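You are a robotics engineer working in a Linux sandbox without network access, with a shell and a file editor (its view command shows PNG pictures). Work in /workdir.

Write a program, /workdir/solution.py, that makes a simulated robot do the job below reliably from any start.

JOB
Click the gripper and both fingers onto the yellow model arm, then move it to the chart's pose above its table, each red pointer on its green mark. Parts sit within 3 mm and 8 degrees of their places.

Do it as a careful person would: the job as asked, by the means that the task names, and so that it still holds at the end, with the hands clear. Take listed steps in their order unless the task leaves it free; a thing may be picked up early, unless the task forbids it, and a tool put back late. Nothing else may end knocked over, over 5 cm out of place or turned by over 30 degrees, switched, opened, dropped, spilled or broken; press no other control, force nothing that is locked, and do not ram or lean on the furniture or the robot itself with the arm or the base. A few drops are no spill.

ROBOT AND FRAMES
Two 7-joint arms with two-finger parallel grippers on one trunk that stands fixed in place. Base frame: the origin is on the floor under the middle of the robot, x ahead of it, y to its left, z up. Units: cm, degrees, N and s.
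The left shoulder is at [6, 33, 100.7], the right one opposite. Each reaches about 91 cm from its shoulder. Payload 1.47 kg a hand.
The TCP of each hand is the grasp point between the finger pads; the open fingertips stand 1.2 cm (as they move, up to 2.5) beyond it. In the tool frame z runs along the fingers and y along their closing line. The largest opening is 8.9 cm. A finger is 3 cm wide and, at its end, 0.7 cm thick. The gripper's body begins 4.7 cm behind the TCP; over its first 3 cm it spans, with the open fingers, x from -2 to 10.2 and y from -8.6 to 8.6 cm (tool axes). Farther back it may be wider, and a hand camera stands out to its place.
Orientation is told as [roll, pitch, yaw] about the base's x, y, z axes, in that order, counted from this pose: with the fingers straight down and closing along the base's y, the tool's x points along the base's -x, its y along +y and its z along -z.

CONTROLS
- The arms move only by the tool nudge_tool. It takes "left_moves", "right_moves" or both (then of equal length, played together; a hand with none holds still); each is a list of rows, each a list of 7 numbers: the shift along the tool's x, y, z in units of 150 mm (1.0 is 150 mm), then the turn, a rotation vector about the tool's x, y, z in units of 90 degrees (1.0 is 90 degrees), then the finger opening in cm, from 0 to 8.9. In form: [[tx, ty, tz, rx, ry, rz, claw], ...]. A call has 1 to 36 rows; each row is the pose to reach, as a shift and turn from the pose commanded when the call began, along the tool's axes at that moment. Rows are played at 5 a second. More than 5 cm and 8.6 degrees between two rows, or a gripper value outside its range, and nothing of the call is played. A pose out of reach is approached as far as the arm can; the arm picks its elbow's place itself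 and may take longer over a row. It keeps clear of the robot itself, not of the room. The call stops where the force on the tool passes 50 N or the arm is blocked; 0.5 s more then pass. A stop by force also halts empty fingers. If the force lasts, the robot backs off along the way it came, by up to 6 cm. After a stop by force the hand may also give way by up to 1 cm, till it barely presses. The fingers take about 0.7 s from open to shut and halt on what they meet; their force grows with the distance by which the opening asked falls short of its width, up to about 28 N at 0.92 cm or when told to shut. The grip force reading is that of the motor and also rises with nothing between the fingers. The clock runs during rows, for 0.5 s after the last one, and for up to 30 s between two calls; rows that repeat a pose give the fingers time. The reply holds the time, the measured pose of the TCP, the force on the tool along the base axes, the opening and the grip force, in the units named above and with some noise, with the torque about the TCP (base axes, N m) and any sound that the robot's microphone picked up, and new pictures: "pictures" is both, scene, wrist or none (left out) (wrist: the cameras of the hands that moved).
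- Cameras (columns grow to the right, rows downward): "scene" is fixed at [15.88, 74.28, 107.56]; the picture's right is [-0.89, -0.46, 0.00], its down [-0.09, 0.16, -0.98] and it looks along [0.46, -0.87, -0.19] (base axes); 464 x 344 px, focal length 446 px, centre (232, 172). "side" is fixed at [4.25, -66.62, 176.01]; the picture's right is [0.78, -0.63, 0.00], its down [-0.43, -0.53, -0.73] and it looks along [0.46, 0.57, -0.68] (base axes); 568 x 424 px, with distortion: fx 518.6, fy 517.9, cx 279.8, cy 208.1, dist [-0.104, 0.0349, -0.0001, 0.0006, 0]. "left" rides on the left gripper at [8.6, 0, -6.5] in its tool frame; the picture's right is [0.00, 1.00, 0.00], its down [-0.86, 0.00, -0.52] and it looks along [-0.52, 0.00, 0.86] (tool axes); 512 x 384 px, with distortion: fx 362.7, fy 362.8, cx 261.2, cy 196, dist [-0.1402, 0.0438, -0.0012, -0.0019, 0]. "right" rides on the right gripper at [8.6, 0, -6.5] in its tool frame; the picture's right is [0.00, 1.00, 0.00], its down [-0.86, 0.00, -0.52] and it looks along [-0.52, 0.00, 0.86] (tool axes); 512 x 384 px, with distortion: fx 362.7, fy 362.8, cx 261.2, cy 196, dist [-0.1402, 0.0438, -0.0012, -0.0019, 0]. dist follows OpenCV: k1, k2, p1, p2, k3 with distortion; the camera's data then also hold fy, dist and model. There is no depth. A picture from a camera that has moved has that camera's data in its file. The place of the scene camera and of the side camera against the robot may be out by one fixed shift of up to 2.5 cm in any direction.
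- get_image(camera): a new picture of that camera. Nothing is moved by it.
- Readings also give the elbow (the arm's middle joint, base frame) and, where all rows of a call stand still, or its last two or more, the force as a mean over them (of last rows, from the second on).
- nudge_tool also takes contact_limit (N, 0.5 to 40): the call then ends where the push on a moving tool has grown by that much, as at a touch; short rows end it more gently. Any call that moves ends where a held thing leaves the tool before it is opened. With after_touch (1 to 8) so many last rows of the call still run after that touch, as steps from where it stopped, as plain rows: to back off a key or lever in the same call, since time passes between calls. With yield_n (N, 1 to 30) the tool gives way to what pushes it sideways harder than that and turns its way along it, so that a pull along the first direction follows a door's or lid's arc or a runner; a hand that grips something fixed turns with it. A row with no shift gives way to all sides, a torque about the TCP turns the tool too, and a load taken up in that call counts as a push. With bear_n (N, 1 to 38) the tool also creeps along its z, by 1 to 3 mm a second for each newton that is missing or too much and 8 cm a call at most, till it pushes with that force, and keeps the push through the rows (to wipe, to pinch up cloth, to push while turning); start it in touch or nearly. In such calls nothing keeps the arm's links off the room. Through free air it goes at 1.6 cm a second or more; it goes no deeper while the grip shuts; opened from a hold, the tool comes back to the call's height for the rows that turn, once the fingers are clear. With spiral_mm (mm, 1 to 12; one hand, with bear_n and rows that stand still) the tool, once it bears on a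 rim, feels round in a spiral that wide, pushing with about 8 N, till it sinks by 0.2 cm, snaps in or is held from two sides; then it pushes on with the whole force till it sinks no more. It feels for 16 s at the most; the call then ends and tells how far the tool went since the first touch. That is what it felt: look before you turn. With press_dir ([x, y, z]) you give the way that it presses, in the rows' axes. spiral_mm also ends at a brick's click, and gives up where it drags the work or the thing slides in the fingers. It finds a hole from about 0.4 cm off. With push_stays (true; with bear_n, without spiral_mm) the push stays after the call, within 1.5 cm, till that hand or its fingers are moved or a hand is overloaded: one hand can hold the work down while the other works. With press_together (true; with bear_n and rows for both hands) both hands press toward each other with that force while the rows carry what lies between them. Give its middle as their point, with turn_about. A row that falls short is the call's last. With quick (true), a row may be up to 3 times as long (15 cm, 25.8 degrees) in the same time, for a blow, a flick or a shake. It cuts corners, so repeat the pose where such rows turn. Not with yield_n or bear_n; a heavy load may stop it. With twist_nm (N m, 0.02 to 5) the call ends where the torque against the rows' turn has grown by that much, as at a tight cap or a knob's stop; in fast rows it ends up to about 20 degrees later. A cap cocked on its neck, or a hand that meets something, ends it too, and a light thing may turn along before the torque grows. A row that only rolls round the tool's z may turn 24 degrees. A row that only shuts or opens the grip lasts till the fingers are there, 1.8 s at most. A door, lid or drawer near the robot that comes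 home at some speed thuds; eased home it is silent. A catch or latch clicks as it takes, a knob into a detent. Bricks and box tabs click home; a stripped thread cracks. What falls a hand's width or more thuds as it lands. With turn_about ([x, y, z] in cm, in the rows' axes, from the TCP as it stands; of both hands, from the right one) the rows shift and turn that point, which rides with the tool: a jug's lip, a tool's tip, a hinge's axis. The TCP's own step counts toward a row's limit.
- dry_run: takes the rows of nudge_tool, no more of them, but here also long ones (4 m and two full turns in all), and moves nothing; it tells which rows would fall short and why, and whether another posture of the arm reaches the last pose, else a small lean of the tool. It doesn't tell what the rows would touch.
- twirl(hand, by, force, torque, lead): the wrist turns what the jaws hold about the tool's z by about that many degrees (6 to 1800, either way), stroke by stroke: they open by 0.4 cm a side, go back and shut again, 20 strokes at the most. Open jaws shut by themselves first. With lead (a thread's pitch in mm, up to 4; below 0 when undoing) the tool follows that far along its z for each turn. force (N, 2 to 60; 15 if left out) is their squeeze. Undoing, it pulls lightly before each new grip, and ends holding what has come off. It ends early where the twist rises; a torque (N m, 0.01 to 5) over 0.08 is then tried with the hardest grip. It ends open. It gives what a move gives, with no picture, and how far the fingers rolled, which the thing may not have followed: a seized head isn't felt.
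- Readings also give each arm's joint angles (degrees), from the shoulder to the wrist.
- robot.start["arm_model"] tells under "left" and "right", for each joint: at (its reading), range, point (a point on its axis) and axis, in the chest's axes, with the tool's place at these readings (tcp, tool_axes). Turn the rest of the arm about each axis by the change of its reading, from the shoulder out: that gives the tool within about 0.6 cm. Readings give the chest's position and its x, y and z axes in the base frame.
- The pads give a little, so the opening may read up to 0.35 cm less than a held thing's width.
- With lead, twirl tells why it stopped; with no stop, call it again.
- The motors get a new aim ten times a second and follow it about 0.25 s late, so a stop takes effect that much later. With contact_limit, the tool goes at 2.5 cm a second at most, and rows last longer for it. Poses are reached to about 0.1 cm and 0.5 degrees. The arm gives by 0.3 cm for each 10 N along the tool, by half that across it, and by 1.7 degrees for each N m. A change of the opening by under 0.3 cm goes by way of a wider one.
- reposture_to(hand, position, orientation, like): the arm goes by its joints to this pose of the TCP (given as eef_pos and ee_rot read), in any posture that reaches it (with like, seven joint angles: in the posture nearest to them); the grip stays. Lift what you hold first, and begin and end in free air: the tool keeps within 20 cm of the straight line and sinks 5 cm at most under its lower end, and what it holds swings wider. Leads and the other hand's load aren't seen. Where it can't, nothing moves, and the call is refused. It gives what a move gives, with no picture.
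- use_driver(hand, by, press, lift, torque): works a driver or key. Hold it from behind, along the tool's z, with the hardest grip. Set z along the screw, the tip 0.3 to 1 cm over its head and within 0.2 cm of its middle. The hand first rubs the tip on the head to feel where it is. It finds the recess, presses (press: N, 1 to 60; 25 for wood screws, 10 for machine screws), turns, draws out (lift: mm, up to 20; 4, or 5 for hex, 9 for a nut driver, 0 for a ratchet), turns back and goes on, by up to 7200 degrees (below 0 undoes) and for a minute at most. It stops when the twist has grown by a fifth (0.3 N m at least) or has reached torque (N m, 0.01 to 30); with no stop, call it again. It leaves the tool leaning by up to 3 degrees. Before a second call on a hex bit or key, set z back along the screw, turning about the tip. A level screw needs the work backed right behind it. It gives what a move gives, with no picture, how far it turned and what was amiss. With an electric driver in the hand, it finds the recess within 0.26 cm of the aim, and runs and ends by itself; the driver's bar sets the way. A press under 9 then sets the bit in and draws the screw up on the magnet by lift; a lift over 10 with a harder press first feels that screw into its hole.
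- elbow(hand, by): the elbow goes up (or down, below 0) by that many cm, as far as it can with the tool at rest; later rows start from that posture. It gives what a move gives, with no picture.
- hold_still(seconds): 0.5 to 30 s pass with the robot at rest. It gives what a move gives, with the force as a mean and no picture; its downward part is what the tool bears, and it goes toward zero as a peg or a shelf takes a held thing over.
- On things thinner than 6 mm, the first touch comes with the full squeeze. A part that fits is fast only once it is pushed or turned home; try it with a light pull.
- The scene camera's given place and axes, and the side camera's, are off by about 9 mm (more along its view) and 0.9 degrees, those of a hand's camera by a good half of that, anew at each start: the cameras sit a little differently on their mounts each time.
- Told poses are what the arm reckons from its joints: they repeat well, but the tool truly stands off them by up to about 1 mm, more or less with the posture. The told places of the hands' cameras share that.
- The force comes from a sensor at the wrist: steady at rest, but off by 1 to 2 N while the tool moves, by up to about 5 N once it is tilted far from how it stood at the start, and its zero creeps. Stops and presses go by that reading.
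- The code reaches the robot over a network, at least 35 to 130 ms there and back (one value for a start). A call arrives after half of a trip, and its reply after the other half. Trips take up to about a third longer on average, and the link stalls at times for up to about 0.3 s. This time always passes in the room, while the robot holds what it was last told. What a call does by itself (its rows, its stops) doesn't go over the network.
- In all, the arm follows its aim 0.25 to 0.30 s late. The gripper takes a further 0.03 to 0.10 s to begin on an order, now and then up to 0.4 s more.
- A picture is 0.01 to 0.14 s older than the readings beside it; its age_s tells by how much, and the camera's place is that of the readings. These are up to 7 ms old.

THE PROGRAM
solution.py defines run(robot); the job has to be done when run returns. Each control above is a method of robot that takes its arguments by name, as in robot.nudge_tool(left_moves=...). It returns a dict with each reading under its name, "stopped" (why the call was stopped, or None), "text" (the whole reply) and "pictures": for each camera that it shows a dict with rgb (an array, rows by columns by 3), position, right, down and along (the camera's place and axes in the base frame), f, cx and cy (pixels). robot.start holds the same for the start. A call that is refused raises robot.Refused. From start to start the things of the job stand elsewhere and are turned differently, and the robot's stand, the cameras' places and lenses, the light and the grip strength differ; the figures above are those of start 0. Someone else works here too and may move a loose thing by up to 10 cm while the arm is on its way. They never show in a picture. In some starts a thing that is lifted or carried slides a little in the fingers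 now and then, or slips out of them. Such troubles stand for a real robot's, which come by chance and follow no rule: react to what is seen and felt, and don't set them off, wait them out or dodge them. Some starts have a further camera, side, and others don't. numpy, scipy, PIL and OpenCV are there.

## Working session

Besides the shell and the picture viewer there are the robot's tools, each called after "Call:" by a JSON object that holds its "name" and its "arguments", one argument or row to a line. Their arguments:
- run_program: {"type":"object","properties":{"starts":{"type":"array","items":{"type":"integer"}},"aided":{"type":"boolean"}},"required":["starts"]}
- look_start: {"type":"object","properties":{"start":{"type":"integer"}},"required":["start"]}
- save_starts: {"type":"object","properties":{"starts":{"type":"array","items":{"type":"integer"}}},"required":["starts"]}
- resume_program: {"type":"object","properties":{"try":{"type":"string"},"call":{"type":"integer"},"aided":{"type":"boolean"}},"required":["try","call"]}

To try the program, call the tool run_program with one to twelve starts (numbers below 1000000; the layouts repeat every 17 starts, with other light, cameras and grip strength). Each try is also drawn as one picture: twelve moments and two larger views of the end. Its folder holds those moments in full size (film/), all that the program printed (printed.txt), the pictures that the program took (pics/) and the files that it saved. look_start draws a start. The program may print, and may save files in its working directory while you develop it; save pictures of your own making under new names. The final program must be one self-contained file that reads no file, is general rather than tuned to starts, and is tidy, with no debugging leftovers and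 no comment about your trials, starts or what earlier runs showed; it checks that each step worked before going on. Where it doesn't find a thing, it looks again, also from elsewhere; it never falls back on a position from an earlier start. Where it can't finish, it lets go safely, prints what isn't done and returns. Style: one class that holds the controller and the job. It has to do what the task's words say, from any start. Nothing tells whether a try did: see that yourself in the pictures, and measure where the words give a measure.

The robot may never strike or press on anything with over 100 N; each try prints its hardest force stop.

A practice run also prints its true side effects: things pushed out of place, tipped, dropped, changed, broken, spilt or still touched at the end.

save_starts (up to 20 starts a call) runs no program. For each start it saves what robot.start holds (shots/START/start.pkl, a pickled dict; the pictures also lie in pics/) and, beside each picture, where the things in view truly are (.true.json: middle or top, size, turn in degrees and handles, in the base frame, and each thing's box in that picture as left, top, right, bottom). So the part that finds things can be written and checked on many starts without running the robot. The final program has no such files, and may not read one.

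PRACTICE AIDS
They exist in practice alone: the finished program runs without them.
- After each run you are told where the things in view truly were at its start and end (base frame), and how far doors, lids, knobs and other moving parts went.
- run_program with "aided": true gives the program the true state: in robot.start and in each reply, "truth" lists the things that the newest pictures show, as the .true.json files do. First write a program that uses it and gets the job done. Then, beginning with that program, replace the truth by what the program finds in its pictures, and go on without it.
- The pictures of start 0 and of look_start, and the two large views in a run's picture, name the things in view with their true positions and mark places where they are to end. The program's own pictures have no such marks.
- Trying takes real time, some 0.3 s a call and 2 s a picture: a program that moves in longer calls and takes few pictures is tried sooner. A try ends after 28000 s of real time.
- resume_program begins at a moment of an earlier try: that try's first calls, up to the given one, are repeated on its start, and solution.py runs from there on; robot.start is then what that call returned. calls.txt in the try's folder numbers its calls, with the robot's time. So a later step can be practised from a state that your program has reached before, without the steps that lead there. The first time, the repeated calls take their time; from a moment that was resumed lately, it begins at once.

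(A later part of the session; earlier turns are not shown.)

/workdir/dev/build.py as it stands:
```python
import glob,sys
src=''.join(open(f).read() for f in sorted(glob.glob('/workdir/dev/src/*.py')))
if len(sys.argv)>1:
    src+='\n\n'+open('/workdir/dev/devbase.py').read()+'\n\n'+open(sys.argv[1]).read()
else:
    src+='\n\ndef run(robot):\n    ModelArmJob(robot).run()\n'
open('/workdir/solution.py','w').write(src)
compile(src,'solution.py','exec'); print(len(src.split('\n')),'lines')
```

```bash
cd /workdir/dev; cp src/z_job.py /workdir/tmp/z_tree.py; cp /workdir/tmp/z_pairs.py src/z_job.py; python3 build.py; sed -n 1,480p /workdir/solution.py
```

```text
1765 lines
from functools import lru_cache
from types import SimpleNamespace

import cv2
import numpy as np
from scipy.optimize import least_squares
from scipy.spatial import cKDTree
from scipy.spatial.transform import Rotation

X, Y, Z = np.eye(3)
HANDS = ("left", "right")
OTHER = {"left": "right", "right": "left"}


# ---------------------------------------------------------------------------- poses and solids

def unit(v):
    return np.asarray(v, float) / np.linalg.norm(v, axis=-1, keepdims=True)


def frame(origin=(0, 0, 0), axes=np.eye(3)):
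    pose = np.eye(4)
    pose[:3, :3], pose[:3, 3] = axes, origin
    return pose


def shift(x=0.0, y=0.0, z=0.0):
    return frame((x, y, z))


def turn(axis, degrees):
    return frame(axes=Rotation.from_rotvec(np.radians(degrees) * np.asarray(axis)).as_matrix())


def small_move(step):
    """The pose for a shift (cm) and a rotation vector (degrees)."""
    return frame(step[:3], Rotation.from_rotvec(np.radians(step[3:6])).as_matrix())


def inv(pose):
    return np.linalg.inv(pose)


def apply(pose, points):
    return np.asarray(points, float) @ np.swapaxes(pose[..., :3, :3], -1, -2) + (
        pose[:3, 3] if pose.ndim == 2 else pose[..., None, :3, 3])


def difference(a, b):
    """Shift (cm) and rotation vector (degrees) from pose a to pose b, in the axes of a."""
    step = inv(a) @ b
    return np.r_[step[:3, 3], np.degrees(Rotation.from_matrix(step[:3, :3]).as_rotvec())]


def gap(a, b):
    step = difference(a, b)
    return np.linalg.norm(step[:3]), np.linalg.norm(step[3:])


def roll_pitch_yaw(pose):
    yaw = np.degrees(np.arctan2(pose[1, 0], pose[0, 0]))
    rest = turn(Z, -yaw) @ pose
    return [np.degrees(np.arctan2(-rest[1, 2], rest[1, 1])), np.degrees(np.arctan2(-rest[2, 0], rest[0, 0])), yaw]


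def interpolate(poses, step=2.0, angle=5.0):
    """The poses with enough others between them."""
    out = [poses[0]]
    for a, b in zip(poses, poses[1:]):
        far, turned = gap(a, b)
        count = int(max(1, np.ceil(far / step - 1e-6), np.ceil(turned / angle - 1e-6)))
        out += [a @ small_move(difference(a, b) * k / count) for k in range(1, count + 1)]
    return out


def solid(pose, size, radius=0.0):
    """A box whose edges along z are rounded; this also gives cylinders and links."""
    return SimpleNamespace(pose=pose, half=np.asarray(size, float) / 2, radius=radius)


def cylinder(pose, radius, length):
    return solid(pose, (2 * radius, 2 * radius, length), radius)


def bar(a, b, width, depth):
    """A bar with round ends from a to b, both in the y-z plane; its depth lies along x."""
    along = unit(np.subtract(b, a))
    pose = frame(np.add(a, b) / 2, np.column_stack([along, np.cross(X, along), X]))
    return solid(pose, (np.linalg.norm(np.subtract(b, a)) + width, width, depth), width / 2)


def placed(pose, solids):
    return [solid(pose @ s.pose, 2 * s.half, s.radius) for s in solids]


def distance(points, solids):
    """Signed distance of each point to the nearest solid."""
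    points = np.asarray(points, np.float32)
    nearest = np.full(points.shape[:-1], 1e3, np.float32)
    for s in solids:
        pose = s.pose.astype(np.float32)
        d = np.abs((points - pose[:3, 3]) @ pose[:3, :3]) - (s.half - s.radius * (X + Y)).astype(np.float32)
        x, y, z = d[..., 0], d[..., 1], d[..., 2]
        flat = np.hypot(np.maximum(x, 0), np.maximum(y, 0)) + np.minimum(np.maximum(x, y), 0) - np.float32(s.radius)
        full = np.hypot(np.maximum(flat, 0), np.maximum(z, 0)) + np.minimum(np.maximum(flat, z), 0)
        np.minimum(nearest, full, out=nearest)
    return nearest


def hidden(eye, points, solids, spare=0.05):
    """Whether a solid lies on the line of sight from the eye to each point."""
    points = np.asarray(points, float)
    blocked = np.zeros(len(points), bool)
    end = 1 - spare / np.linalg.norm(points - eye, axis=1)
    for s in solids:
        start = (eye - s.pose[:3, 3]) @ s.pose[:3, :3]
        ray = (points - eye) @ s.pose[:3, :3] + 1e-12
        one, other = (-s.half - start) / ray, (s.half - start) / ray
        enter = np.maximum(np.minimum(one, other).max(1), 0)
        leave = np.minimum(np.maximum(one, other).min(1), end)
        hit = np.flatnonzero((enter < leave) & ~blocked)
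        if s.radius > 0.35 and len(hit):
            share = enter[hit, None] + (leave - enter)[hit, None] * np.linspace(0.05, 0.95, 9)
            inside = distance(eye + share[..., None] * (points[hit] - eye)[:, None], [s])
            hit = hit[inside.min(1) < -0.01]
        blocked[hit] = True
    return blocked


def outline(s, spacing):
    """Points round the solid's cross-section, with their outward normals."""
    return rounded_rectangle(*(s.half[:2] - s.radius), s.radius, spacing)


@lru_cache(maxsize=None)
def rounded_rectangle(a, b, r, spacing):
    points, normals = [], []
    for k, (reach, side) in enumerate([(a, b), (b, a), (a, b), (b, a)]):
        out = turn(Z, 90 * k)[:3, 0]
        along = np.cross(Z, out)
        count = int(np.ceil(2 * side / spacing - 1e-6))
        for t in (np.arange(count) + 0.5) / max(count, 1):
            points.append(out * (reach + r) + along * side * (2 * t - 1))
            normals.append(out)
        count = max(int(r > 0), round(r * np.pi / 2 / spacing))
        for t in (np.arange(count) + 0.5) / max(count, 1) * np.pi / 2:
            normals.append(out * np.cos(t) + along * np.sin(t))
            points.append(out * reach + along * side + r * normals[-1])
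    return np.array(points), np.array(normals)


def contours(solids, eye, spacing):
    """Points on the edges and silhouettes that the solids turn toward the eye, with the edges' directions."""
    points, directions = [], []
    for s in solids:
        local = (eye - s.pose[:3, 3]) @ s.pose[:3, :3]
        rim, normals = outline(s, spacing)
        facing = ((local - rim) * normals).sum(1) > 0
        lines = []
        for end in (-1, 1):
            shown = facing | (end * local[2] > s.half[2])
            lines.append((rim[shown] + end * s.half[2] * Z, np.cross(Z, normals[shown])))
        count = int(np.ceil(2 * s.half[2] / spacing))
        heights = ((np.arange(count) + 0.5) * 2 / count - 1)[:, None] * s.half[2] * Z
        for quadrant in np.array([[1, 1], [-1, 1], [-1, -1], [1, -1]]):
            corner = quadrant * (s.half[:2] - s.radius)
            away = local[:2] - corner
            if s.radius == 0:
                feet = [corner] if (away * quadrant > 0).any() else []
            else:
                swing = np.arccos(min(1.0, s.radius / (np.linalg.norm(away) + 1e-9)))
                outs = [np.array([np.cos(a), np.sin(a)]) for a in np.arctan2(away[1], away[0]) + [-swing, swing]]
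                feet = [corner + s.radius * out for out in outs if (out * quadrant > 0).all()]
            lines += [(heights + [*foot, 0], np.tile(Z, (count, 1))) for foot in feet]
        points += [apply(s.pose, line) for line, _ in lines]
        directions += [along @ s.pose[:3, :3].T for _, along in lines]
    return np.concatenate(points), np.concatenate(directions)


def surface(solids, spacing):
    """Points spread over the solids' surfaces, corners included."""
    clouds = []
    for s in solids:
        grid = np.meshgrid(*[np.linspace(-h, h, int(np.ceil(2 * h / spacing)) + 1) for h in s.half])
        points = np.stack(grid, -1).reshape(-1, 3)
        points = points[(np.abs(points) > s.half - 1e-6).any(1)]
        core = np.clip(points[:, :2], s.radius - s.half[:2], s.half[:2] - s.radius)
        beyond = np.linalg.norm(points[:, :2] - core, axis=1, keepdims=True)
        points[:, :2] = core + (points[:, :2] - core) * np.minimum(1, s.radius / np.maximum(beyond, 1e-9))
        clouds.append(apply(s.pose, points))
    cloud = np.concatenate(clouds)
    return cloud[distance(cloud, solids) > -0.1]


# ---------------------------------------------------------------------------- the robot's hand

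def fingertip(opening):
    """How far the fingertips stand beyond the TCP."""
    return np.sqrt(5.5 ** 2 - (opening / 2 - 0.9) ** 2) - 3.0


def pad_solids(opening):
    return [solid(shift(0, side * (opening / 2 + 0.34), fingertip(opening) - 2), (3.0, 0.68, 4.0)) for side in (-1, 1)]


def hand_solids(opening):
    """The gripper with its camera, in the tool frame."""
    half, tip = opening / 2, fingertip(opening)
    swing = np.arcsin((half - 0.9) / 5.5) + 0.5
    solids = pad_solids(opening) + [
        solid(shift(z=-6.85), (6.0, 10.2, 4.3), 1.2),
        solid(shift(z=-12), (7.5, 10.0, 6.0), 2.5),
        cylinder(shift(z=-19), 4.0, 8.0),
        solid(shift(-4.3, 0, -10), (2.8, 3.2, 3.8)),
        solid(shift(9.2, 0, -8.2) @ turn(Y, -31), (2.7, 2.7, 2.7)),
        solid(shift(5.9, 0, -10.8) @ turn(Y, -33), (5.6, 1.2, 1.2))]
    for side in (-1, 1):
        joint = (0, side * (half + 1.1), tip - 4.3)
        knuckle = (0, side * (3.5 + 4.7 * np.sin(swing)), -9.1 + 4.7 * np.cos(swing))
        solids += [solid(shift(0, side * (half + 0.95), tip - 2.7), (1.7, 0.7, 3.4)),
                   bar(joint, (0, side * 2.0, -7.6), 1.5, 2.9),
                   bar(joint, (0, side * (half + 2.6), tip - 6.1), 1.7, 1.5),
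                   bar((0, side * (half + 2.6), tip - 6.1), knuckle, 1.3, 1.4),
                   bar(knuckle, (0, side * 3.5, -9.1), 1.3, 1.4)]
    return solids


# ---------------------------------------------------------------------------- the teaching kit
# The kit's frame lies on the board's top, on the turret's axis; the arm's joint axes run along its x at turret 0.

PITCH = 1.275
HOLES = (14, 21)
FIRST_HOLE = np.array([-12.98, -19.93, 0.0])
BOARD = solid(shift(-4.7, -7.2, -0.5), (19, 28, 1))
PARKED = np.array([30.0, -60.0, 120.0, -60.0, 0.0])
DETENT = 30.0
SIDEWAYS = turn(Y, 90)


def link_frames(kit, joints):
    """Frames of the turret, boom, forearm, wrist and flange."""
    turret = kit @ turn(Z, joints[0])
    boom = turret @ shift(z=8.5) @ turn(X, joints[1])
    forearm = boom @ shift(z=12) @ turn(X, joints[2])
    wrist = forearm @ shift(z=12) @ turn(X, joints[3])
    flange = wrist @ shift(-1, 0, 3.4) @ turn(Z, joints[4])
    return [turret, boom, forearm, wrist, flange]


FIXTURE = [
    cylinder(shift(z=1.7), 4.3, 3.4),
    solid(turn(Z, -30) @ shift(-1, -18, 1.05), (7.4, 2.8, 2.1)),
    cylinder(turn(Z, -30) @ shift(-1, -18, 3.8), 0.45, 3.6)]
LINKS = [
    [cylinder(shift(z=4.2), 3.05, 1.4), solid(shift(1.45, 0, 6.5), (2.3, 4.0, 4.0)),
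     cylinder(shift(1.45, 0, 8.5) @ SIDEWAYS, 2.3, 2.3)],
    [bar((-1, 0, -0.2), (-1, 0, 11.8), 4.2, 2.4), cylinder(shift(-2.35, 0, 0) @ SIDEWAYS, 1.7, 0.3),
     cylinder(shift(-2.35, 0, 12) @ SIDEWAYS, 1.5, 0.3)],
    [bar((1.35, 0, -0.23), (1.35, 0, 11.77), 3.35, 2.2), cylinder(shift(-2.35, 0, 12) @ SIDEWAYS, 1.2, 0.3)],
    [cylinder(shift(-1, 0, 0) @ SIDEWAYS, 1.5, 2.4), cylinder(shift(-1, 0, 1.7), 1.15, 1.4)],
    [cylinder(shift(z=-0.5), 1.7, 1.0), solid(shift(z=0.35), (0.95, 1.64, 0.7))]]


# Each joint's dial: the link that bears its red pointer, the dial's middle and axis, and the way from there to
# the pointer. The joint's angle grows as the green mark's angle about that axis shrinks.
DIALS = [(0, (0, 0, 3.42), Z, (0, -3.7, 0)), (1, (-2.52, 0, 0), X, (0, 0, 1.25)), (1, (-2.52, 0, 12), -X, (0, 0, -1.1)),
         (3, (-2.52, 0, 0), X, (0, 0, 0.88)), (3, (-1, 0, 2.9), -Z, (-1.72, 0, 0))]


def kit_solids(kit, joints):
    solids = placed(kit, FIXTURE)
    for pose, link in zip(link_frames(kit, joints), LINKS):
        solids += placed(pose, link)
    return solids


# Each loose thing: its solids, the marks on them, how often it looks the same in a turn about its z, and the ways
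# in which it can rest, from the handiest on. A part's origin is the point that comes to lie on its seat.
FINGER_SEATS = [shift(0, side * 1.3, 2.5) for side in (-1, 1)]
GRIPPER = SimpleNamespace(
    name="gripper", solids=[solid(shift(z=1.25), (2.6, 4.8, 2.5), 0.3)],
    marks=[cylinder(seat, 0.34, 0.02) for seat in FINGER_SEATS],
    symmetry=2, rests=[np.eye(4), turn(Y, 90), turn(X, 90), turn(Y, 180)])
FINGER = SimpleNamespace(
    name="finger", solids=[solid(shift(z=1.42), (1.2, 1.2, 2.84)), cylinder(shift(z=-0.34), 0.29, 0.68)],
    marks=[solid(shift(z=2.99), (0.82, 0.82, 0.02)), cylinder(shift(z=-0.79), 0.18, 0.02)],
    symmetry=4, rests=[np.eye(4), turn(X, 90), turn(X, 180)])
FINGER_LENGTHWISE = solid(shift(z=1.1), (1.1, 1.1, 3.8))
STAND = SimpleNamespace(
    name="parts block", solids=[solid(shift(z=0.9), (4.8, 9.0, 1.8))], marks=[], symmetry=2, rests=[np.eye(4)])
PARTS = [(GRIPPER, np.eye(4))] + [(FINGER, seat) for seat in FINGER_SEATS]
# How to try a seat, one way after the other: so far along the pads, so far across them, and how much better
# a slide in the fingers has to fit the picture to be believed.
FEELING = [(0, 0, 0.2), (0, 0, 0.03)] + [(along, across, 0.13) for along, across in (
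    (0.13, 0), (-0.13, 0), (0.06, 0.12), (-0.06, -0.12), (-0.06, 0.12), (0.06, -0.12),
    (0.26, 0), (-0.26, 0), (0.39, 0), (-0.39, 0))]


def drawn(kind, pose):
    return placed(pose, kind.solids + kind.marks)


def middle(kind, pose):
    return apply(pose, kind.solids[0].pose[:3, 3])


def lowest(solids):
    return min(s.pose[2, 3] - np.abs(s.pose[2, :3]) @ s.half for s in solids)


def resting(kind, rest):
    """The thing's pose when it rests that way with its body over the origin."""
    return shift(*-middle(kind, rest)[:2], -lowest(drawn(kind, rest))) @ rest


def grasps(kind, floors, aside=None):
    """Ways to grip the thing with the pads above the floors, which are planes (normal, height) in its frame.

    With aside, the pads are set off from the thing's middle by that much, for a grip at their edge.
    """
    side, depth = (v.ravel() for v in np.meshgrid(aside or np.arange(-1.5, 1.51, 0.1), np.arange(-1.2, 1.51, 0.1)))
    found = []
    for closing in (X, -X, Y, -Y, Z, -Z):
        body = FINGER_LENGTHWISE if kind is FINGER and closing[2] else kind.solids[0]
        half, centre = body.half, body.pose[:3, 3]
        width = 2 * abs(closing @ half)
        face = (np.indices((9, 9, 9)).reshape(3, -1).T - 4) / 4.5 * half
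        face = face[abs(face @ closing) < 1e-6]
        for tilt in range(0, 360, 15):
            approach = turn(closing, tilt)[:3, :3] @ np.roll(abs(closing), 1)
            across = np.cross(closing, approach)
            tips = centre + side[:, None] * across + depth[:, None] * approach
            allowed = depth + abs(approach) @ half < 3.9
            for normal, height in floors:
                dip = 1.5 * abs(normal @ across) + (width / 2 + 0.7) * abs(normal @ closing) + 4 * max(0, normal @ approach)
                allowed &= tips @ normal - dip >= height
            bearing = (np.clip(0.5 + (1.5 - abs(face @ across - side[:, None])) / 0.3, 0, 1)
                       * np.clip(0.5 + (depth[:, None] - face @ approach) / 0.3, 0, 1)).mean(1)
            area = np.where(allowed, bearing * 8 * half.prod() / width, 0)
            best = np.argmax(area - 0.15 * abs(side) - 0.1 * depth)
            if area[best] > (0.55 if aside else 0.85):
                pose = frame(tips[best] - fingertip(width) * approach, np.column_stack([across, closing, approach]))
                found.append(SimpleNamespace(pose=pose, width=width, cost=max(0.0, 2.6 - area[best])))
    return found


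def link_holds(link):
    """Ways to grip the model's forearm (2), the housing of its wrist (3) or the gripper on its flange (4)."""
    if link == 2:
        return [SimpleNamespace(pose=shift(1.35, 0, 7.5) @ turn(X, 90 + lean) @ turn(Z, spin) @ shift(z=0.3 - fingertip(2.2)),
                                width=2.2, cost=abs(lean) / 30) for spin in (-90, 90) for lean in (0, -25, 25)]
    if link == 3:
        return [SimpleNamespace(pose=turn(X, roll) @ SIDEWAYS @ turn(Z, spin) @ turn(Y, lean)
                                @ shift(z=-0.1 - fingertip(3.0) - 1.5 * abs(np.sin(np.radians(lean)))),
                                width=3.0, cost=abs(roll) / 15 + abs(lean) / 10)
                for spin in (0, 180) for roll in (0, -15, 15) for lean in (0, -20, 20)]
    return [SimpleNamespace(pose=hold.pose, width=hold.width, cost=hold.cost + 1 + hold.pose[2, 2])
            for hold in grasps(GRIPPER, [(Z, 0.5)]) if hold.width < 3]


# ---------------------------------------------------------------------------- pictures

def make_view(picture, hand=None, tool=None, opening=None):
    left, _, right = np.linalg.svd(np.column_stack([picture["right"], picture["down"], picture["along"]]))
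    told = frame(picture["position"], left @ right)
    rgb = np.asarray(picture["rgb"], np.float32)
    return SimpleNamespace(
        rgb=rgb, log=np.log(rgb + 8), told=told, pose=told, hand=hand, tool=tool, opening=opening,
        focal=np.array([picture["f"], picture.get("fy", picture["f"])]),
        centre=np.array([picture["cx"], picture["cy"]]), dist=np.array(picture.get("dist", np.zeros(5)), float))


def project(view, points, pose=None):
    """Pixels of the points; those behind or far beside the camera land outside the picture."""
    pose = view.pose if pose is None else pose
    local = (np.asarray(points, float) - pose[:3, 3]) @ pose[:3, :3]
    depth = np.maximum(local[..., 2], 1e-3)
    x, y = np.clip(local[..., 0] / depth, -1.5, 1.5), np.clip(local[..., 1] / depth, -1.5, 1.5)
    k1, k2, p1, p2, k3 = view.dist
    r = x * x + y * y
    gain = 1 + r * (k1 + r * (k2 + r * k3))
    bent = [x * gain + 2 * p1 * x * y + p2 * (r + 2 * x * x), y * gain + p1 * (r + 2 * y * y) + 2 * p2 * x * y]
    return np.stack(bent, -1) * view.focal + view.centre


def in_picture(view, pixels, border=2):
    height, width = view.rgb.shape[:2]
    return ((pixels >= border) & (pixels <= np.array([width, height]) - 1 - border)).all(-1)


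def sample(image, pixels, mode=cv2.INTER_LINEAR):
    """The image's values at a 2-D array of pixel positions."""
    pixels = pixels.astype(np.float32)
    return cv2.remap(image, pixels[..., 0], pixels[..., 1], mode, borderMode=cv2.BORDER_REPLICATE)


def silhouette(view, solids, grow):
    """Mask of the pixels that the solids cover."""
    mask = np.zeros(view.rgb.shape[:2], np.uint8)
    for s in solids:
        points = surface([s], 1.5)
        points = points[apply(inv(view.pose), points)[:, 2] > 1]
        if len(points) > 2:
            cv2.fillConvexPoly(mask, cv2.convexHull(project(view, points).round().astype(np.int32)), 1)
    return cv2.dilate(mask, np.ones((2 * grow + 1,) * 2, np.uint8))


def own_fingers(view):
    solids = hand_solids(view.opening)
    return placed(view.tool, solids[:2] + solids[8:])


def plan_grid(low, high, cell, height):
    """Points of a level grid; its rows run along x and its columns along y."""
    x, y = np.meshgrid(np.arange(low[0], high[0], cell), np.arange(low[1], high[1], cell), indexing="ij")
    return np.stack([x, y, np.full_like(x, height)], -1)


def from_above(view, grid, covered):
    """The log picture laid onto the grid, and where that is valid."""
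    pixels = project(view, grid)
    valid = in_picture(view, pixels) & (sample(covered, pixels, cv2.INTER_NEAREST) == 0)
    return sample(view.log, pixels, cv2.INTER_CUBIC), valid


def blur(image, sigma):
    return cv2.GaussianBlur(image, (0, 0), sigma)


def warmth(log):
    return log[..., 0] - log[..., 2]


# ---------------------------------------------------------------------------- the pegboard

def dark_dots(view, height, low, high, covered):
    """Small round dark spots on the level plane at that height."""
    cell = 0.08
    grid = plan_grid(low, high, cell, height)
    image, valid = from_above(view, grid, covered)
    grey = image.mean(2)
    smooth = blur(grey, 1.7)
    xx, yy, xy = (cv2.Sobel(smooth, cv2.CV_32F, *order) for order in ((2, 0), (0, 2), (1, 1)))
    weaker = (xx + yy) / 2 - np.hypot((xx - yy) / 2, xy)
    depth = blur(grey, 4.0) - smooth
    found = (depth == cv2.dilate(depth, np.ones((9, 9), np.uint8))) & (depth > 0.015) & (weaker > 0.25 * (xx + yy))
    found &= cv2.erode(valid.astype(np.uint8), np.ones((9, 9), np.uint8), borderValue=0) > 0
    rows, columns = np.nonzero(found)
    spots = grid[rows, columns]
    for axis, (dr, dc) in enumerate(((1, 0), (0, 1))):
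        before, at, after = (depth[rows + k * dr, columns + k * dc] for k in (-1, 0, 1))
        spots[:, axis] += cell * (before - after) / (2 * (before - 2 * at + after) - 1e-9)
    return spots


def hole_lattice(spots):
    """The spots that lie on one square lattice of the board's pitch, and their indices in it."""
    if len(spots) < 30:
        return None
    flat = spots[:, :2]
    pairs = cKDTree(flat).query_pairs(1.14 * PITCH, output_type="ndarray")
    steps = (flat[pairs[:, 1]] - flat[pairs[:, 0]]) @ [1, 1j]
    pairs, steps = pairs[abs(steps) > 0.86 * PITCH], steps[abs(steps) > 0.86 * PITCH]
    if len(steps) < 30:
        return None
    fourth = (steps / abs(steps)) ** 4
    heading = max(np.exp(1j * np.linspace(0, 2 * np.pi, 36)), key=lambda h: (abs(fourth - h) < 0.4).sum())
    square = abs(fourth - heading) < 0.5
    step = np.median(abs(steps[square])) * np.exp(1j * np.angle(fourth[square].sum()) / 4)
    links = np.bincount(pairs[square].ravel(), minlength=len(flat))
    support = [links[near].sum() for near in cKDTree(flat).query_ball_point(flat, 2.5 * PITCH)]
    seed = flat[np.argmax(support * (links >= 3))]
    index = ((flat - seed) @ [1, 1j]) / step
    index = np.c_[index.real, index.imag]
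    for radius in (2.5, 4, 6, 9, 13, 26, 26):
        keep = (abs(index - index.round()).max(1) < 0.13) & (np.linalg.norm(index, axis=1) < radius) & (links >= 1)
        if keep.sum() < 8:
            return None
        terms = np.c_[flat - seed, np.ones(len(flat))]
        if radius > 6:
```

```bash
sed -n 480,940p /workdir/solution.py
```

```text
        if radius > 6:
            terms = np.c_[terms, terms[:, :2] ** 2, terms[:, 0] * terms[:, 1]]
        index = terms @ np.linalg.lstsq(terms[keep], index[keep].round(), rcond=None)[0]
    keep = (abs(index - index.round()).max(1) < 0.1) & (links >= 2)
    return (spots[keep], index[keep].round().astype(int)) if keep.sum() >= 30 else None


def hole_points(index):
    return FIRST_HOLE + PITCH * np.c_[index, np.zeros(len(index))]


def fit_level_pose(local, seen):
    """The level pose that carries the local points onto the seen ones."""
    a, b = ((p[:, :2] - p[:, :2].mean(0)) @ [1, 1j] for p in (local, seen))
    pose = turn(Z, np.degrees(np.angle(np.vdot(a, b))))
    pose[:3, 3] = (seen - apply(pose, local)).mean(0)
    return pose


def match_board(view, spots, index, covered):
    """Tries every way to lay the board over the lattice; gives the best one's pose and its score."""
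    rim, outward = outline(BOARD, 1.0)
    rim = apply(BOARD.pose, rim + 0.5 * Z)
    probes = np.r_[rim - 0.45 * outward, rim + 1.5 * outward - Z]
    wanted = np.r_[-np.ones(len(rim)), np.ones(len(rim))]
    grey = np.median(warmth(sample(view.log, project(view, spots)[None])))
    best = (None, -1.0)
    for _ in range(4):
        index = index[:, ::-1] * [-1, 1]
        index = index - index.min(0)
        table = np.zeros(index.max(0) + 2 * np.array(HOLES), np.float32)
        table[tuple((index + HOLES).T)] = 1
        free = distance(hole_points(np.indices(HOLES).reshape(2, -1).T) + 0.2 * Z, FIXTURE).reshape(HOLES) > 0
        votes = cv2.matchTemplate(table, np.where(free, 1, -3).astype(np.float32), cv2.TM_CCORR)
        for place in np.argsort(-votes, axis=None)[:6]:
            local = index + HOLES - np.unravel_index(place, votes.shape)
            on = ((local >= 0) & (local < HOLES)).all(1)
            kit = fit_level_pose(hole_points(local[on]), spots[on])
            points = apply(kit, probes)
            pixels = project(view, points)
            seen = in_picture(view, pixels) & (sample(covered, pixels[None], cv2.INTER_NEAREST)[0] == 0)
            seen &= ~hidden(view.pose[:3, 3], points, kit_solids(kit, PARKED))
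            woody = np.clip((warmth(sample(view.log, pixels[None]))[0] - grey) / 0.15 - 1, -1, 1)
            score = votes.flat[place] / free.sum() * (woody * wanted)[seen].sum() / len(probes)
            if score > best[1]:
                best = (kit, score)
    return best


def board_holes(view, kit, joints):
    """The board's holes that the view shows, as points of the kit and as pixels."""
    covered = silhouette(view, own_fingers(view) + kit_solids(kit, joints), 3)
    corners = apply(kit @ BOARD.pose, outline(BOARD, 2.0)[0])
    lattice = hole_lattice(dark_dots(view, kit[2, 3], corners.min(0) - 1.5, corners.max(0) + 1.5, covered))
    if lattice is None:
        return None
    spots, index = lattice
    local = (apply(inv(kit), spots) - FIRST_HOLE)[:, :2] / PITCH
    index = min(((index @ np.linalg.matrix_power([[0, 1], [-1, 0]], k)) for k in range(4)),
                key=lambda turned: np.var(local - turned, axis=0).sum())
    start = np.median(local - index, axis=0)
    options = [index + start.round().astype(int) + (i, j) for i in (-1, 0, 1) for j in (-1, 0, 1)]
    index = max(options, key=lambda option: ((option >= 0) & (option < HOLES)).all(1).sum()
                - 4 * np.abs(np.median(local - option, axis=0)).max())
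    on = ((index >= 0) & (index < HOLES)).all(1)
    return hole_points(index[on]), project(view, spots[on])


def calibrate(sightings, kit):
    """The kit's pose and each hand camera's offset from its told place, from views of the board's holes."""
    def unpack(v):
        mounts = {hand: small_move(v[4 + 6 * k:10 + 6 * k]) for k, hand in enumerate(HANDS)}
        return kit @ small_move(np.r_[v[:3], 0, 0, v[3]]), mounts

    def errors(v):
        board, mounts = unpack(v)
        out = [v[4:16] / np.tile([0.4] * 3 + [0.5] * 3, 2)]
        for k, (view, points, pixels) in enumerate(sightings):
            wobble = v[16 + 6 * k:22 + 6 * k]
            miss = project(view, apply(board, points), view.told @ small_move(wobble) @ mounts[view.hand]) - pixels
            miss /= np.sqrt(1 + (miss ** 2).sum(1, keepdims=True) / softness ** 2) ** 0.5
            out += [miss.ravel() / 0.25, wobble / ([0.025] * 3 + [0.04] * 3)]
        return np.concatenate(out)

    values = np.zeros(16 + 6 * len(sightings))
    for softness in (20.0, 0.4):
        values = least_squares(errors, values, method="lm", xtol=1e-4, ftol=1e-5).x
    return unpack(values)


# ---------------------------------------------------------------------------- fitting solids to pictures

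def find_edges(view, pixels, normals, reach):
    """How far along its normal each pixel's best edge lies, and how clear that edge is (0 to 1)."""
    steps = np.arange(-reach - 1, reach + 1.01, 0.5)
    lines = pixels[:, None] + normals[:, None] * steps[:, None]
    along = normals[:, None, ::-1] * [-1, 1]
    profile = sum(sample(view.rgb, lines + side * along, cv2.INTER_CUBIC) for side in (-1.4, 0, 1.4)) / 3
    slope = np.linalg.norm(profile[:, 2:] - profile[:, :-2], axis=2)
    clarity = 1 - np.exp(-(slope[:, 1:-1] / (4 + 0.09 * profile[:, 2:-2].mean(2))) ** 2 / 2)
    clarity *= (slope[:, 1:-1] >= slope[:, :-2]) & (slope[:, 1:-1] > slope[:, 2:])
    best = np.argmax(clarity * slope[:, 1:-1] ** 0.3 * np.exp(-(steps[2:-2] / reach) ** 2), axis=1)
    rows = np.arange(len(pixels))
    before, at, after = (slope[rows, best + k] for k in range(3))
    between = np.clip((before - after) / (2 * (before - 2 * at + after) - 1e-6), -0.5, 0.5)
    return steps[best + 2] + 0.5 * between, clarity[rows, best]


def shown_contours(view, solids, others):
    """The solids' edge points that the view shows: their solid's number, place in it, pixel and normal."""
    eye = view.pose[:3, 3]
    far = min(np.linalg.norm(s.pose[:3, 3] - eye) for s in solids)
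    spacing = 0.1 * 2 ** np.round(np.log2(max(1.0, far / 12, max(s.half.max() for s in solids) / 2)))
    parts = [contours([s], eye, spacing) for s in solids]
    owners = np.concatenate([np.full(len(points), k) for k, (points, _) in enumerate(parts)])
    local = np.concatenate([apply(inv(s.pose), points) / s.half for s, (points, _) in zip(solids, parts)])
    points, directions = (np.concatenate(column) for column in zip(*parts))
    pixels = project(view, points)
    along = project(view, points + 0.02 * directions) - pixels
    keep = in_picture(view, pixels, 4) & (np.linalg.norm(along, axis=1) > 0.004 * view.focal[0] / far)
    keep[keep] = ~hidden(eye, points[keep], solids + others + own_fingers(view), 0.1)
    return owners[keep], local[keep], pixels[keep], unit(along[keep])[:, ::-1] * [-1, 1]


def fit_edges(views, model, spread, others=(), reaches=(6, 4, 2.5, 1.5, 1.5)):
    """Fits the values of a model, which gives solids for them, to the edges in the views.

    The values start from zero and are expected within their spread. Gives them with each view's share of found edges.
    """
    values, spread = np.zeros(len(spread)), np.asarray(spread, float)
    for reach in reaches:
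        trials = [model(values + 0.01 * nudge) for nudge in np.r_[[0 * spread], np.eye(len(spread))]]
        maps = np.array([[s.pose[:3] * [*s.half, 1] for s in solids] for solids in trials])
        slopes, offsets, weights, shares = [np.zeros((0, len(spread)))], [[]], [[]], []
        for view in views:
            owners, local, pixels, normals = shown_contours(view, trials[0], list(others))
            if len(owners) < 8:
                shares.append(np.nan)
                continue
            offset, clarity = find_edges(view, pixels, normals, reach)
            moved = np.einsum("tnij,nj->tni", maps[1:, owners], np.c_[local, np.ones(len(local))])
            slopes.append(((project(view, moved) - pixels) * normals).sum(2).T / 0.01)
            offsets.append(offset)
            weights.append(clarity * min(1.0, 150 / len(owners)))
            shares.append(np.mean(clarity * np.exp(-(offset / 1.2) ** 2)))
        slopes, offsets, weights = np.concatenate(slopes), np.concatenate(offsets), np.concatenate(weights)
        step = 0 * values
        for _ in range(5):
            trust = weights / (1 + ((offsets - slopes @ step) / (0.4 * reach)) ** 2) ** 2
            step = np.linalg.solve((slopes.T * trust) @ slopes + np.diag(spread ** -2.0),
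                                   (slopes.T * trust) @ offsets - values / spread ** 2)
        values = values + step
    return values, np.array(shares)


# ---------------------------------------------------------------------------- the robot's arms

FINGERS_DOWN = frame(axes=np.diag([-1.0, 1.0, -1.0]))
# Balls round the arm and the hand: the link, the place seen from the shoulder with all joints at zero, the radius.
BALLS = np.array([
    [0, 0, 0, 0, 7.5], [1, 0, 7, 0, 7], [1, 0, 6, 9, 6], [1, 0, 0, 16, 6], [2, 1, 0, 23, 6], [2, 5.3, 0, 29.3, 6],
    [3, 5.3, -8.5, 29.3, 6], [3, 1, -5.5, 35, 5.2], [3, -2.5, 0, 39, 5.2], [4, -2.5, 0, 45, 5.2], [4, -2.5, 0, 50, 5.2],
    [4, -2.5, -1, 57, 4.8], [4, -2.5, -4.5, 55, 4.8], [4, -2.5, -7, 59.5, 4.5], [4, -2.5, -7, 63.5, 4.8],
    [5, -2.5, 0, 63.5, 5.2], [5, -10.1, 0, 61.5, 5.6], [5, -9, 0, 68, 5.6], [6, -10.1, 0, 74, 5.2]])
HAND_BALLS = np.array([[0, 0, -12, 6.5], [0, 0, -5.5, 8.5], [0, 0, 0, 5.5], [8.5, 0, -8.5, 3.5]])
BALL_LINKS = np.r_[BALLS[:, 0], np.full(len(HAND_BALLS), 7)].astype(int)
BALL_RADII = np.r_[BALLS[:, 4], HAND_BALLS[:, 3]]


def make_chain(start, hand):
    model = start["arm_model"][hand]
    chest = frame(start["chest position"], np.transpose(start["chest axes"]))
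    left, _, right = np.linalg.svd(np.transpose(model["tool_axes"]))
    axes = unit(model["axis"] @ chest[:3, :3].T)
    low, high = np.transpose(model["range"])
    chain = SimpleNamespace(axes=axes, skews=np.cross(np.eye(3), axes[:, None]), points=apply(chest, model["point"]),
                            at=np.array(model["at"]), low=low, high=high, tool=chest @ frame(model["tcp"], left @ right))
    upright = link_poses(chain, np.zeros((1, 7)))[0]
    chain.balls = np.r_[[apply(inv(upright[int(link)]), chain.points[0] + chest[:3, :3] @ place) for link, *place, _ in BALLS],
                        HAND_BALLS[:, :3]]
    return chain


def link_poses(chain, postures):
    """For each posture, how the seven links have moved from where the chain has them, and the tool's pose."""
    angles = np.radians(postures - chain.at)[..., None, None]
    poses = np.tile(np.eye(4), (len(postures), 8, 1, 1))
    poses[:, :7, :3, :3] += np.sin(angles) * chain.skews + (1 - np.cos(angles)) * (chain.skews @ chain.skews)
    poses[:, :7, :3, 3] = chain.points - (poses[:, :7, :3, :3] @ chain.points[..., None])[..., 0]
    poses[:, 7] = chain.tool
    for k in range(1, 8):
        poses[:, k] = poses[:, k - 1] @ poses[:, k]
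    return poses


def tool_poses(chain, postures):
    return link_poses(chain, np.reshape(postures, (-1, 7)))[:, 7]


def arm_balls(chain, postures):
    poses = link_poses(chain, np.reshape(postures, (-1, 7)))[:, BALL_LINKS]
    return (poses[..., :3, :3] @ chain.balls[..., None])[..., 0] + poses[..., :3, 3]


def joint_step(chain, postures, goals, damping):
    """The least joint motion toward the goal poses, as the arm itself picks it; also the miss and the Jacobian."""
    poses = link_poses(chain, postures)
    tools, axes = poses[:, 7], (poses[:, :7, :3, :3] @ chain.axes[..., None])[..., 0]
    points = (poses[:, :7, :3, :3] @ chain.points[..., None])[..., 0] + poses[:, :7, :3, 3]
    spin = goals[..., :3, :3] @ np.swapaxes(tools[:, :3, :3], 1, 2)
    sine = (spin[:, [2, 0, 1], [1, 2, 0]] - spin[:, [1, 2, 0], [2, 0, 1]]) / 2
    size = np.linalg.norm(sine, axis=1, keepdims=True) + 1e-9
    angle = np.arctan2(size, (np.trace(spin, axis1=1, axis2=2)[:, None] - 1) / 2)
    miss = np.c_[(goals[..., :3, 3] - tools[:, :3, 3]) / 30, sine / size * angle]
    jacobian = np.concatenate([np.cross(axes, tools[:, None, :3, 3] - points) / 30, axes], 2)
    gram = np.swapaxes(jacobian, 1, 2) @ jacobian
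    step = np.degrees(jacobian @ np.linalg.solve(gram + damping * np.eye(6), miss[..., None]))[..., 0]
    step *= np.minimum(1, 25 / (np.abs(step).max(1, keepdims=True) + 1e-9))
    return step, np.linalg.norm(miss, axis=1), gram


def strain(chain, postures, gram):
    """How awkward each posture is; infinite near a joint's end or where the arm is stretched or folded."""
    room = np.minimum(postures - chain.low, chain.high - postures)
    room[:, 3] = np.minimum(postures[:, 3] - 24, 180 - postures[:, 3])
    agility = np.sqrt(np.abs(np.linalg.eigvalsh(gram)[:, 0]))
    cost = (np.maximum(0, 40 - room) ** 2).sum(1) / 500 + np.maximum(0, 0.25 - agility) * 12
    cost += (postures[:, 2] / 90) ** 2 * 0.6
    return np.where((room.min(1) > 15) & (agility > 0.07) & (np.abs(postures[:, 2]) < 125), cost, np.inf)


def solve_postures(chain, goals, now):
    """Several postures for each goal pose, with their strain."""
    toward = goals[:, :3, 3] - 25 * goals[:, :3, 2] - chain.points[0]
    heading = np.degrees(np.arctan2(toward[:, 1], toward[:, 0])) * chain.axes[0, 2]
    seeds = np.array([[swing, -abs(swing) / 3, -swing * 0.8, 110, roll, bend, 0]
                      for swing in (-40, 0, 40, 80) for roll, bend in ((0, 70), (-120, 60), (120, 60), (0, -40))], float)
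    seeds = seeds + heading[:, None, None] * np.eye(7)[0]
    postures = np.concatenate([seeds, np.tile(now, (len(goals), 1, 1))], 1)
    count = postures.shape[1]
    postures, goals = postures.reshape(-1, 7), np.repeat(goals, count, 0)
    for k in range(26):
        step, miss, gram = joint_step(chain, postures, goals, 0.02 if k < 14 else 1e-4)
        postures = postures + step
        postures[:, ::2] = (postures[:, ::2] + 180) % 360 - 180
        postures[:, 1::2] = np.clip(postures[:, 1::2], chain.low[1::2] + [16, 40, 16], chain.high[1::2] - 16)
    cost = np.where(miss < 1e-3, strain(chain, postures, gram), np.inf)
    return postures.reshape(-1, count, 7), cost.reshape(-1, count)


def parking_posture(chain, now):
    """An easy posture with the hand raised beside its shoulder, clear of the table."""
    side = np.sign(chain.points[0, 1])
    goals = np.array([shift(24, side * 52, 114) @ turn(Z, yaw) @ FINGERS_DOWN for yaw in range(0, 360, 45)])
    postures, costs = solve_postures(chain, goals, now)
    return postures.reshape(-1, 7)[np.argmin(costs + np.abs(postures - now).max(2) / 200)]


def follow(chain, postures, path):
    """The postures that the arm goes through along the path from each of these, and the worst strain."""
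    trail, worst = [], np.zeros(len(postures))
    for goal in path:
        for _ in range(3):
            step, miss, gram = joint_step(chain, postures, goal, 1e-4)
            postures = postures + step
        worst = np.maximum(worst, np.where(miss < 2e-3, strain(chain, postures, gram), np.inf))
        trail.append(postures)
    return np.stack(trail, 1), worst


def straight(corners, step=3.0):
    """Postures along straight lines in joint space."""
    lines = [np.linspace(a, b, int(np.abs((b - a) * [1, 1, 1, 0.8, 0.6, 0.6, 0.3]).max() / step) + 2)
             for a, b in zip(corners, corners[1:])]
    return np.concatenate(lines)


# ---------------------------------------------------------------------------- the room round the kit

TABLE = 74.0
TALLEST = 27.5
GROUND_SPARE = 0.3  # The ground's height is known well, so a hand may come nearer to it than to other things.
MAP_CELL = 1.0
MAP = plan_grid((0, -100), (115, 100), MAP_CELL, TABLE)
# Per hand: where its camera stands, what it looks at (both in the kit's frame) and how it is rolled.
SURVEY = {
    "right": [((-27, -14, 36), (-8, -10, 0), -10), ((-22, -30, 36), (-9, -25, 0), -50),
              ((-9, -32, 30), (-5, -10, 0), 0), ((-13, -10, 34), (-8, -10, 0), -130), ((-26, 2, 26), (-7, -9, 0), -70)],
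    "left": [((-28, 2, 34), (-10, -2, 0), 10), ((-14, 24, 31), (-5, 2, 0), -10), ((-8, 17, 35), (-1, 8, 0), 150),
             ((-15, -3, 34), (-11, -4, 0), 130), ((-24, -14, 26), (-6, -5, 0), 70)]}


def disc(radius):
    return cv2.getStructuringElement(cv2.MORPH_ELLIPSE, (2 * radius + 1,) * 2)


def on_map(values, points):
    cells = np.clip(((points[..., :2] - MAP[0, 0, :2]) / MAP_CELL).round().astype(int), 0, np.array(MAP.shape[:2]) - 1)
    return values[cells[..., 0], cells[..., 1]]


def bare_table(view, kit, joints):
    """The cells of the map where the view shows plain wood."""
    covered = silhouette(view, own_fingers(view) + kit_solids(kit, joints), 3)
    image, valid = from_above(view, MAP, covered)
    board = valid & (distance(MAP + 0.5 * Z, placed(kit, [BOARD])) < 0)
    if board.sum() < 30:
        return np.zeros(MAP.shape[:2], bool)
    tint = warmth(image) - np.median(warmth(image)[board])
    wood = valid & (tint > 0.25) & (tint < 1.0) & (image.mean(2) > np.median(image.mean(2)[board]) - 0.7)
    return cv2.morphologyEx(wood.astype(np.uint8), cv2.MORPH_OPEN, disc(2)) > 0


def room_heights(bare, front, left):
    """How high things may stand on each cell.

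    Whatever is not known as bare rises from its edge more steeply than the leaning chart does, and upright at its sides.
    """
    bare = cv2.morphologyEx((bare | (MAP[..., 0] < front)).astype(np.uint8), cv2.MORPH_CLOSE, disc(4))
    heights = np.minimum(TALLEST, 2.2 * MAP_CELL * cv2.distanceTransform(1 - bare, cv2.DIST_L2, 3))
    walls = cv2.dilate(heights * (MAP[..., 1] < left), np.ones((1, 19), np.uint8)) * (1 - bare)
    return np.maximum(heights, walls)


# ---------------------------------------------------------------------------- finding loose things

SEARCH_CELL = 0.14


def edge_field(views, grid):
    """The mean direction of the edges that the views show on a level grid, as doubled angles."""
    total, count = np.zeros(grid.shape[:2], np.complex64), np.zeros(grid.shape[:2], np.float32)
    size = grid.shape[1::-1]
    coarse = cv2.resize(grid, (size[0] // 6, size[1] // 6))
    for view in views:
        pixels = cv2.resize(project(view, coarse).astype(np.float32), size)
        valid = in_picture(view, pixels, 3) & (sample(view.covered, pixels, cv2.INTER_NEAREST) == 0)
        image = blur(sample(view.log, pixels), 0.6)
        along_x, along_y = (cv2.Sobel(image, cv2.CV_32F, *order, scale=0.25) for order in ((0, 1), (1, 0)))
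        doubled = (along_x ** 2 - along_y ** 2).sum(2) + 2j * (along_x * along_y).sum(2)
        total += valid * doubled / (abs(doubled) + 0.03)
        count += valid
    return total / (count + 0.7)


def rectangles(field, size, turns):
    """For each cell, how well a rectangle of that size fits there at best, and at which of the turns."""
    reach = int(np.hypot(*size) / 2 / SEARCH_CELL) + 3
    rim, normals = rounded_rectangle(size[0] / 2, size[1] / 2, 0.0, 0.05)
    weights = normals[:, :2] ** 2 / (normals[:, :2] ** 2).sum(0) @ [0.5, -0.5]
    scores = []
    for yaw in turns:
        kernel = np.zeros((2 * reach + 1,) * 2, np.float32)
        np.add.at(kernel, tuple((apply(turn(Z, yaw), rim)[:, :2] / SEARCH_CELL).round().astype(int).T + reach), weights)
        scores.append(cv2.filter2D((field * np.complex64(np.exp(-2j * np.radians(yaw)))).real, -1, kernel))
    return np.max(scores, 0), np.asarray(turns)[np.argmax(scores, 0)]


def guesses(views, kind, rest, low, high, level):
    """Likely poses of a thing that rests that way on a level between two corners, each with its merit."""
    pose = resting(kind, rest)
    size = 2 * np.abs(pose[:3, :3]) @ kind.solids[0].half
    grid = plan_grid(low - size.max(), high + size.max(), SEARCH_CELL, level + middle(kind, pose)[2] + size[2] / 2)
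    turns = np.arange(0, 90 if abs(size[0] - size[1]) < 0.2 else 180, 15 if size[:2].max() < 3 else 6)
    score, yaw = rectangles(edge_field(views, grid), size[:2], turns)
    peaks = (score == cv2.dilate(score, np.ones((13, 13), np.uint8))) & (score > 0.2)
    peaks &= ((grid[..., :2] >= low) & (grid[..., :2] <= high)).all(2)
    return [(merit, shift(x, y, level) @ turn(Z, angle) @ pose)
            for merit, (x, y, _), angle in zip(score[peaks], grid[peaks], yaw[peaks])]


def mean_share(shares):
    seen = shares[np.isfinite(shares)]
    return seen.mean() if len(seen) else np.nan


def refine(views, kind, pose, others, spread=(0.4, 0.4, 0.07, 10), reaches=(3, 2, 1.5)):
    """Slides and turns a resting thing till it fits the views; gives its pose and the share of its edges found."""
    centre = shift(*middle(kind, pose))

    def moved(v):
        return centre @ shift(*v[:3]) @ turn(Z, v[3]) @ inv(centre) @ pose

    values, shares = fit_edges(views, lambda v: drawn(kind, moved(v)), spread, others, reaches)
    return moved(values), mean_share(shares)


def colours_at(views, points, others):
    """The log colour at each point in each view; not a number where the view doesn't show it."""
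    colours = np.full((len(views), len(points), 3), np.nan)
    for view, row in zip(views, colours):
        pixels = project(view, points)
        seen = in_picture(view, pixels) & ~hidden(view.pose[:3, 3], points, others + own_fingers(view), 0.12)
        row[seen] = sample(view.log, pixels[None])[0][seen]
    return colours


def stands_out(views, kind, pose, others):
    """Whether the thing has the colour of its kind, compared with the ground round it."""
    inside = apply(pose @ kind.solids[0].pose, (np.indices((3, 3, 3)).reshape(3, -1).T - 1) * kind.solids[0].half * 0.6)
    ground = middle(kind, pose) + outline(cylinder(np.eye(4), kind.solids[0].half.max() + 2.5, 1), 1.0)[0]
    ground[:, 2] = lowest(drawn(kind, pose))
    own, near = (colours_at(views, points, solids).reshape(-1, 3)
                 for points, solids in ((inside, others), (ground, others + placed(pose, kind.solids))))
    if min(np.isfinite(own).sum(), np.isfinite(near).sum()) < 30:
        return False
    own, near = np.nanmedian(own, axis=0), np.nanmedian(near, axis=0)
    return (own.mean() < near.mean() - 0.35) == (kind is GRIPPER)


def openings_seen(views, pose, others):
    """How clearly the views show the gripper's two holes and its socket where that pose puts them."""
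    solids, total = others + placed(pose, GRIPPER.solids), 0.0
    for seat, (across, along) in [(seat, (0.7, 0.7)) for seat in FINGER_SEATS] + [(np.eye(4), (0.9, 1.3))]:
        spots = np.array([[1, 0, 0], [-1, 0, 0], [0, 1, 0], [0, -1, 0]]) * [across, along, 0]
        shade = colours_at(views, apply(pose @ seat, np.r_[0.2 * spots, spots]), solids).mean(2)
        shade = shade[np.isfinite(shade).all(1)]
        dips = np.abs(np.median(shade[:, 4:], axis=1) - np.median(shade[:, :4], axis=1))
        total += np.clip(dips - 0.1, -0.1, 0.2).sum() / (len(dips) + 1)
    return total


def peg_seen(views, pose, others):
    """How much a lying finger's peg, where that pose puts it, differs in colour from what is on both sides of it."""
    across = np.array([-0.6, -0.5, -0.2, -0.1, 0, 0.1, 0.2, 0.5, 0.6])[:, None] * unit(np.cross(Z, pose[:3, 2]))
    points = apply(pose, [(0, 0, -depth) for depth in (0.35, 0.5, 0.65)])[:, None] + across
    rows = colours_at(views, points.reshape(-1, 3), others + placed(pose, FINGER.solids[:1])).reshape(-1, len(across), 3)
    contrasts = [np.linalg.norm(rows[:, 2:-2] - side.mean(1, keepdims=True), axis=2).mean(1) for side in (rows[:, :2], rows[:, -2:])]
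    return np.nan_to_num(mean_share(np.minimum(*contrasts)), nan=0.2)


def settle(views, kind, pose, others):
    """Of the poses that fill the same box as this one, the one that the views bear out best, with its share."""
    centre = shift(*middle(kind, pose))
    lying = kind is FINGER and abs(pose[2, 2]) < 0.5
    yaws = (0, 180) if lying else (0, 30, 60) if kind is FINGER else (0,)
    fits = [refine(views, kind, centre @ turn(Z, yaw) @ inv(centre) @ pose, others) for yaw in yaws]
    pose, share = max(fits, key=lambda fit: peg_seen(views, fit[0], others) if lying else np.nan_to_num(fit[1]))
    if kind is GRIPPER:
        body = kind.solids[0].pose
        rolled = [pose @ body @ turn(Y, roll) @ inv(body) for roll in range(0, 360, 90)]
        pose, share = refine(views, kind, max(rolled, key=lambda option: openings_seen(views, option, others)), others)
    return pose, share


def green_marks(views, kit, joints, others):
    """For each joint, the turn that brings its pointer onto the green mark; not a number where none is seen."""
    angles, turns = np.arange(-180, 180, 2.0), []
    for link, centre, axis, pointer in DIALS:
        ring = centre + Rotation.from_rotvec(np.radians(angles)[:, None] * axis).apply(pointer)
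        colours = colours_at(views, apply(link_frames(kit, joints)[link], ring), others)
        green = colours[..., 1] - colours[..., ::2].max(2) > 0.18
        share = green.sum(0) / (np.isfinite(colours[..., 0]).sum(0) + 0.5)
        peak = angles[np.argmax(sum(np.roll(share, k) for k in range(-4, 5)))]
        offsets = (angles - peak + 180) % 360 - 180
        share = share * (abs(offsets) < 22)
        turns.append(peak + offsets @ share / share.sum() if share.sum() > 1.5 else np.nan)
    return np.array(turns)


class ModelArmJob:
```

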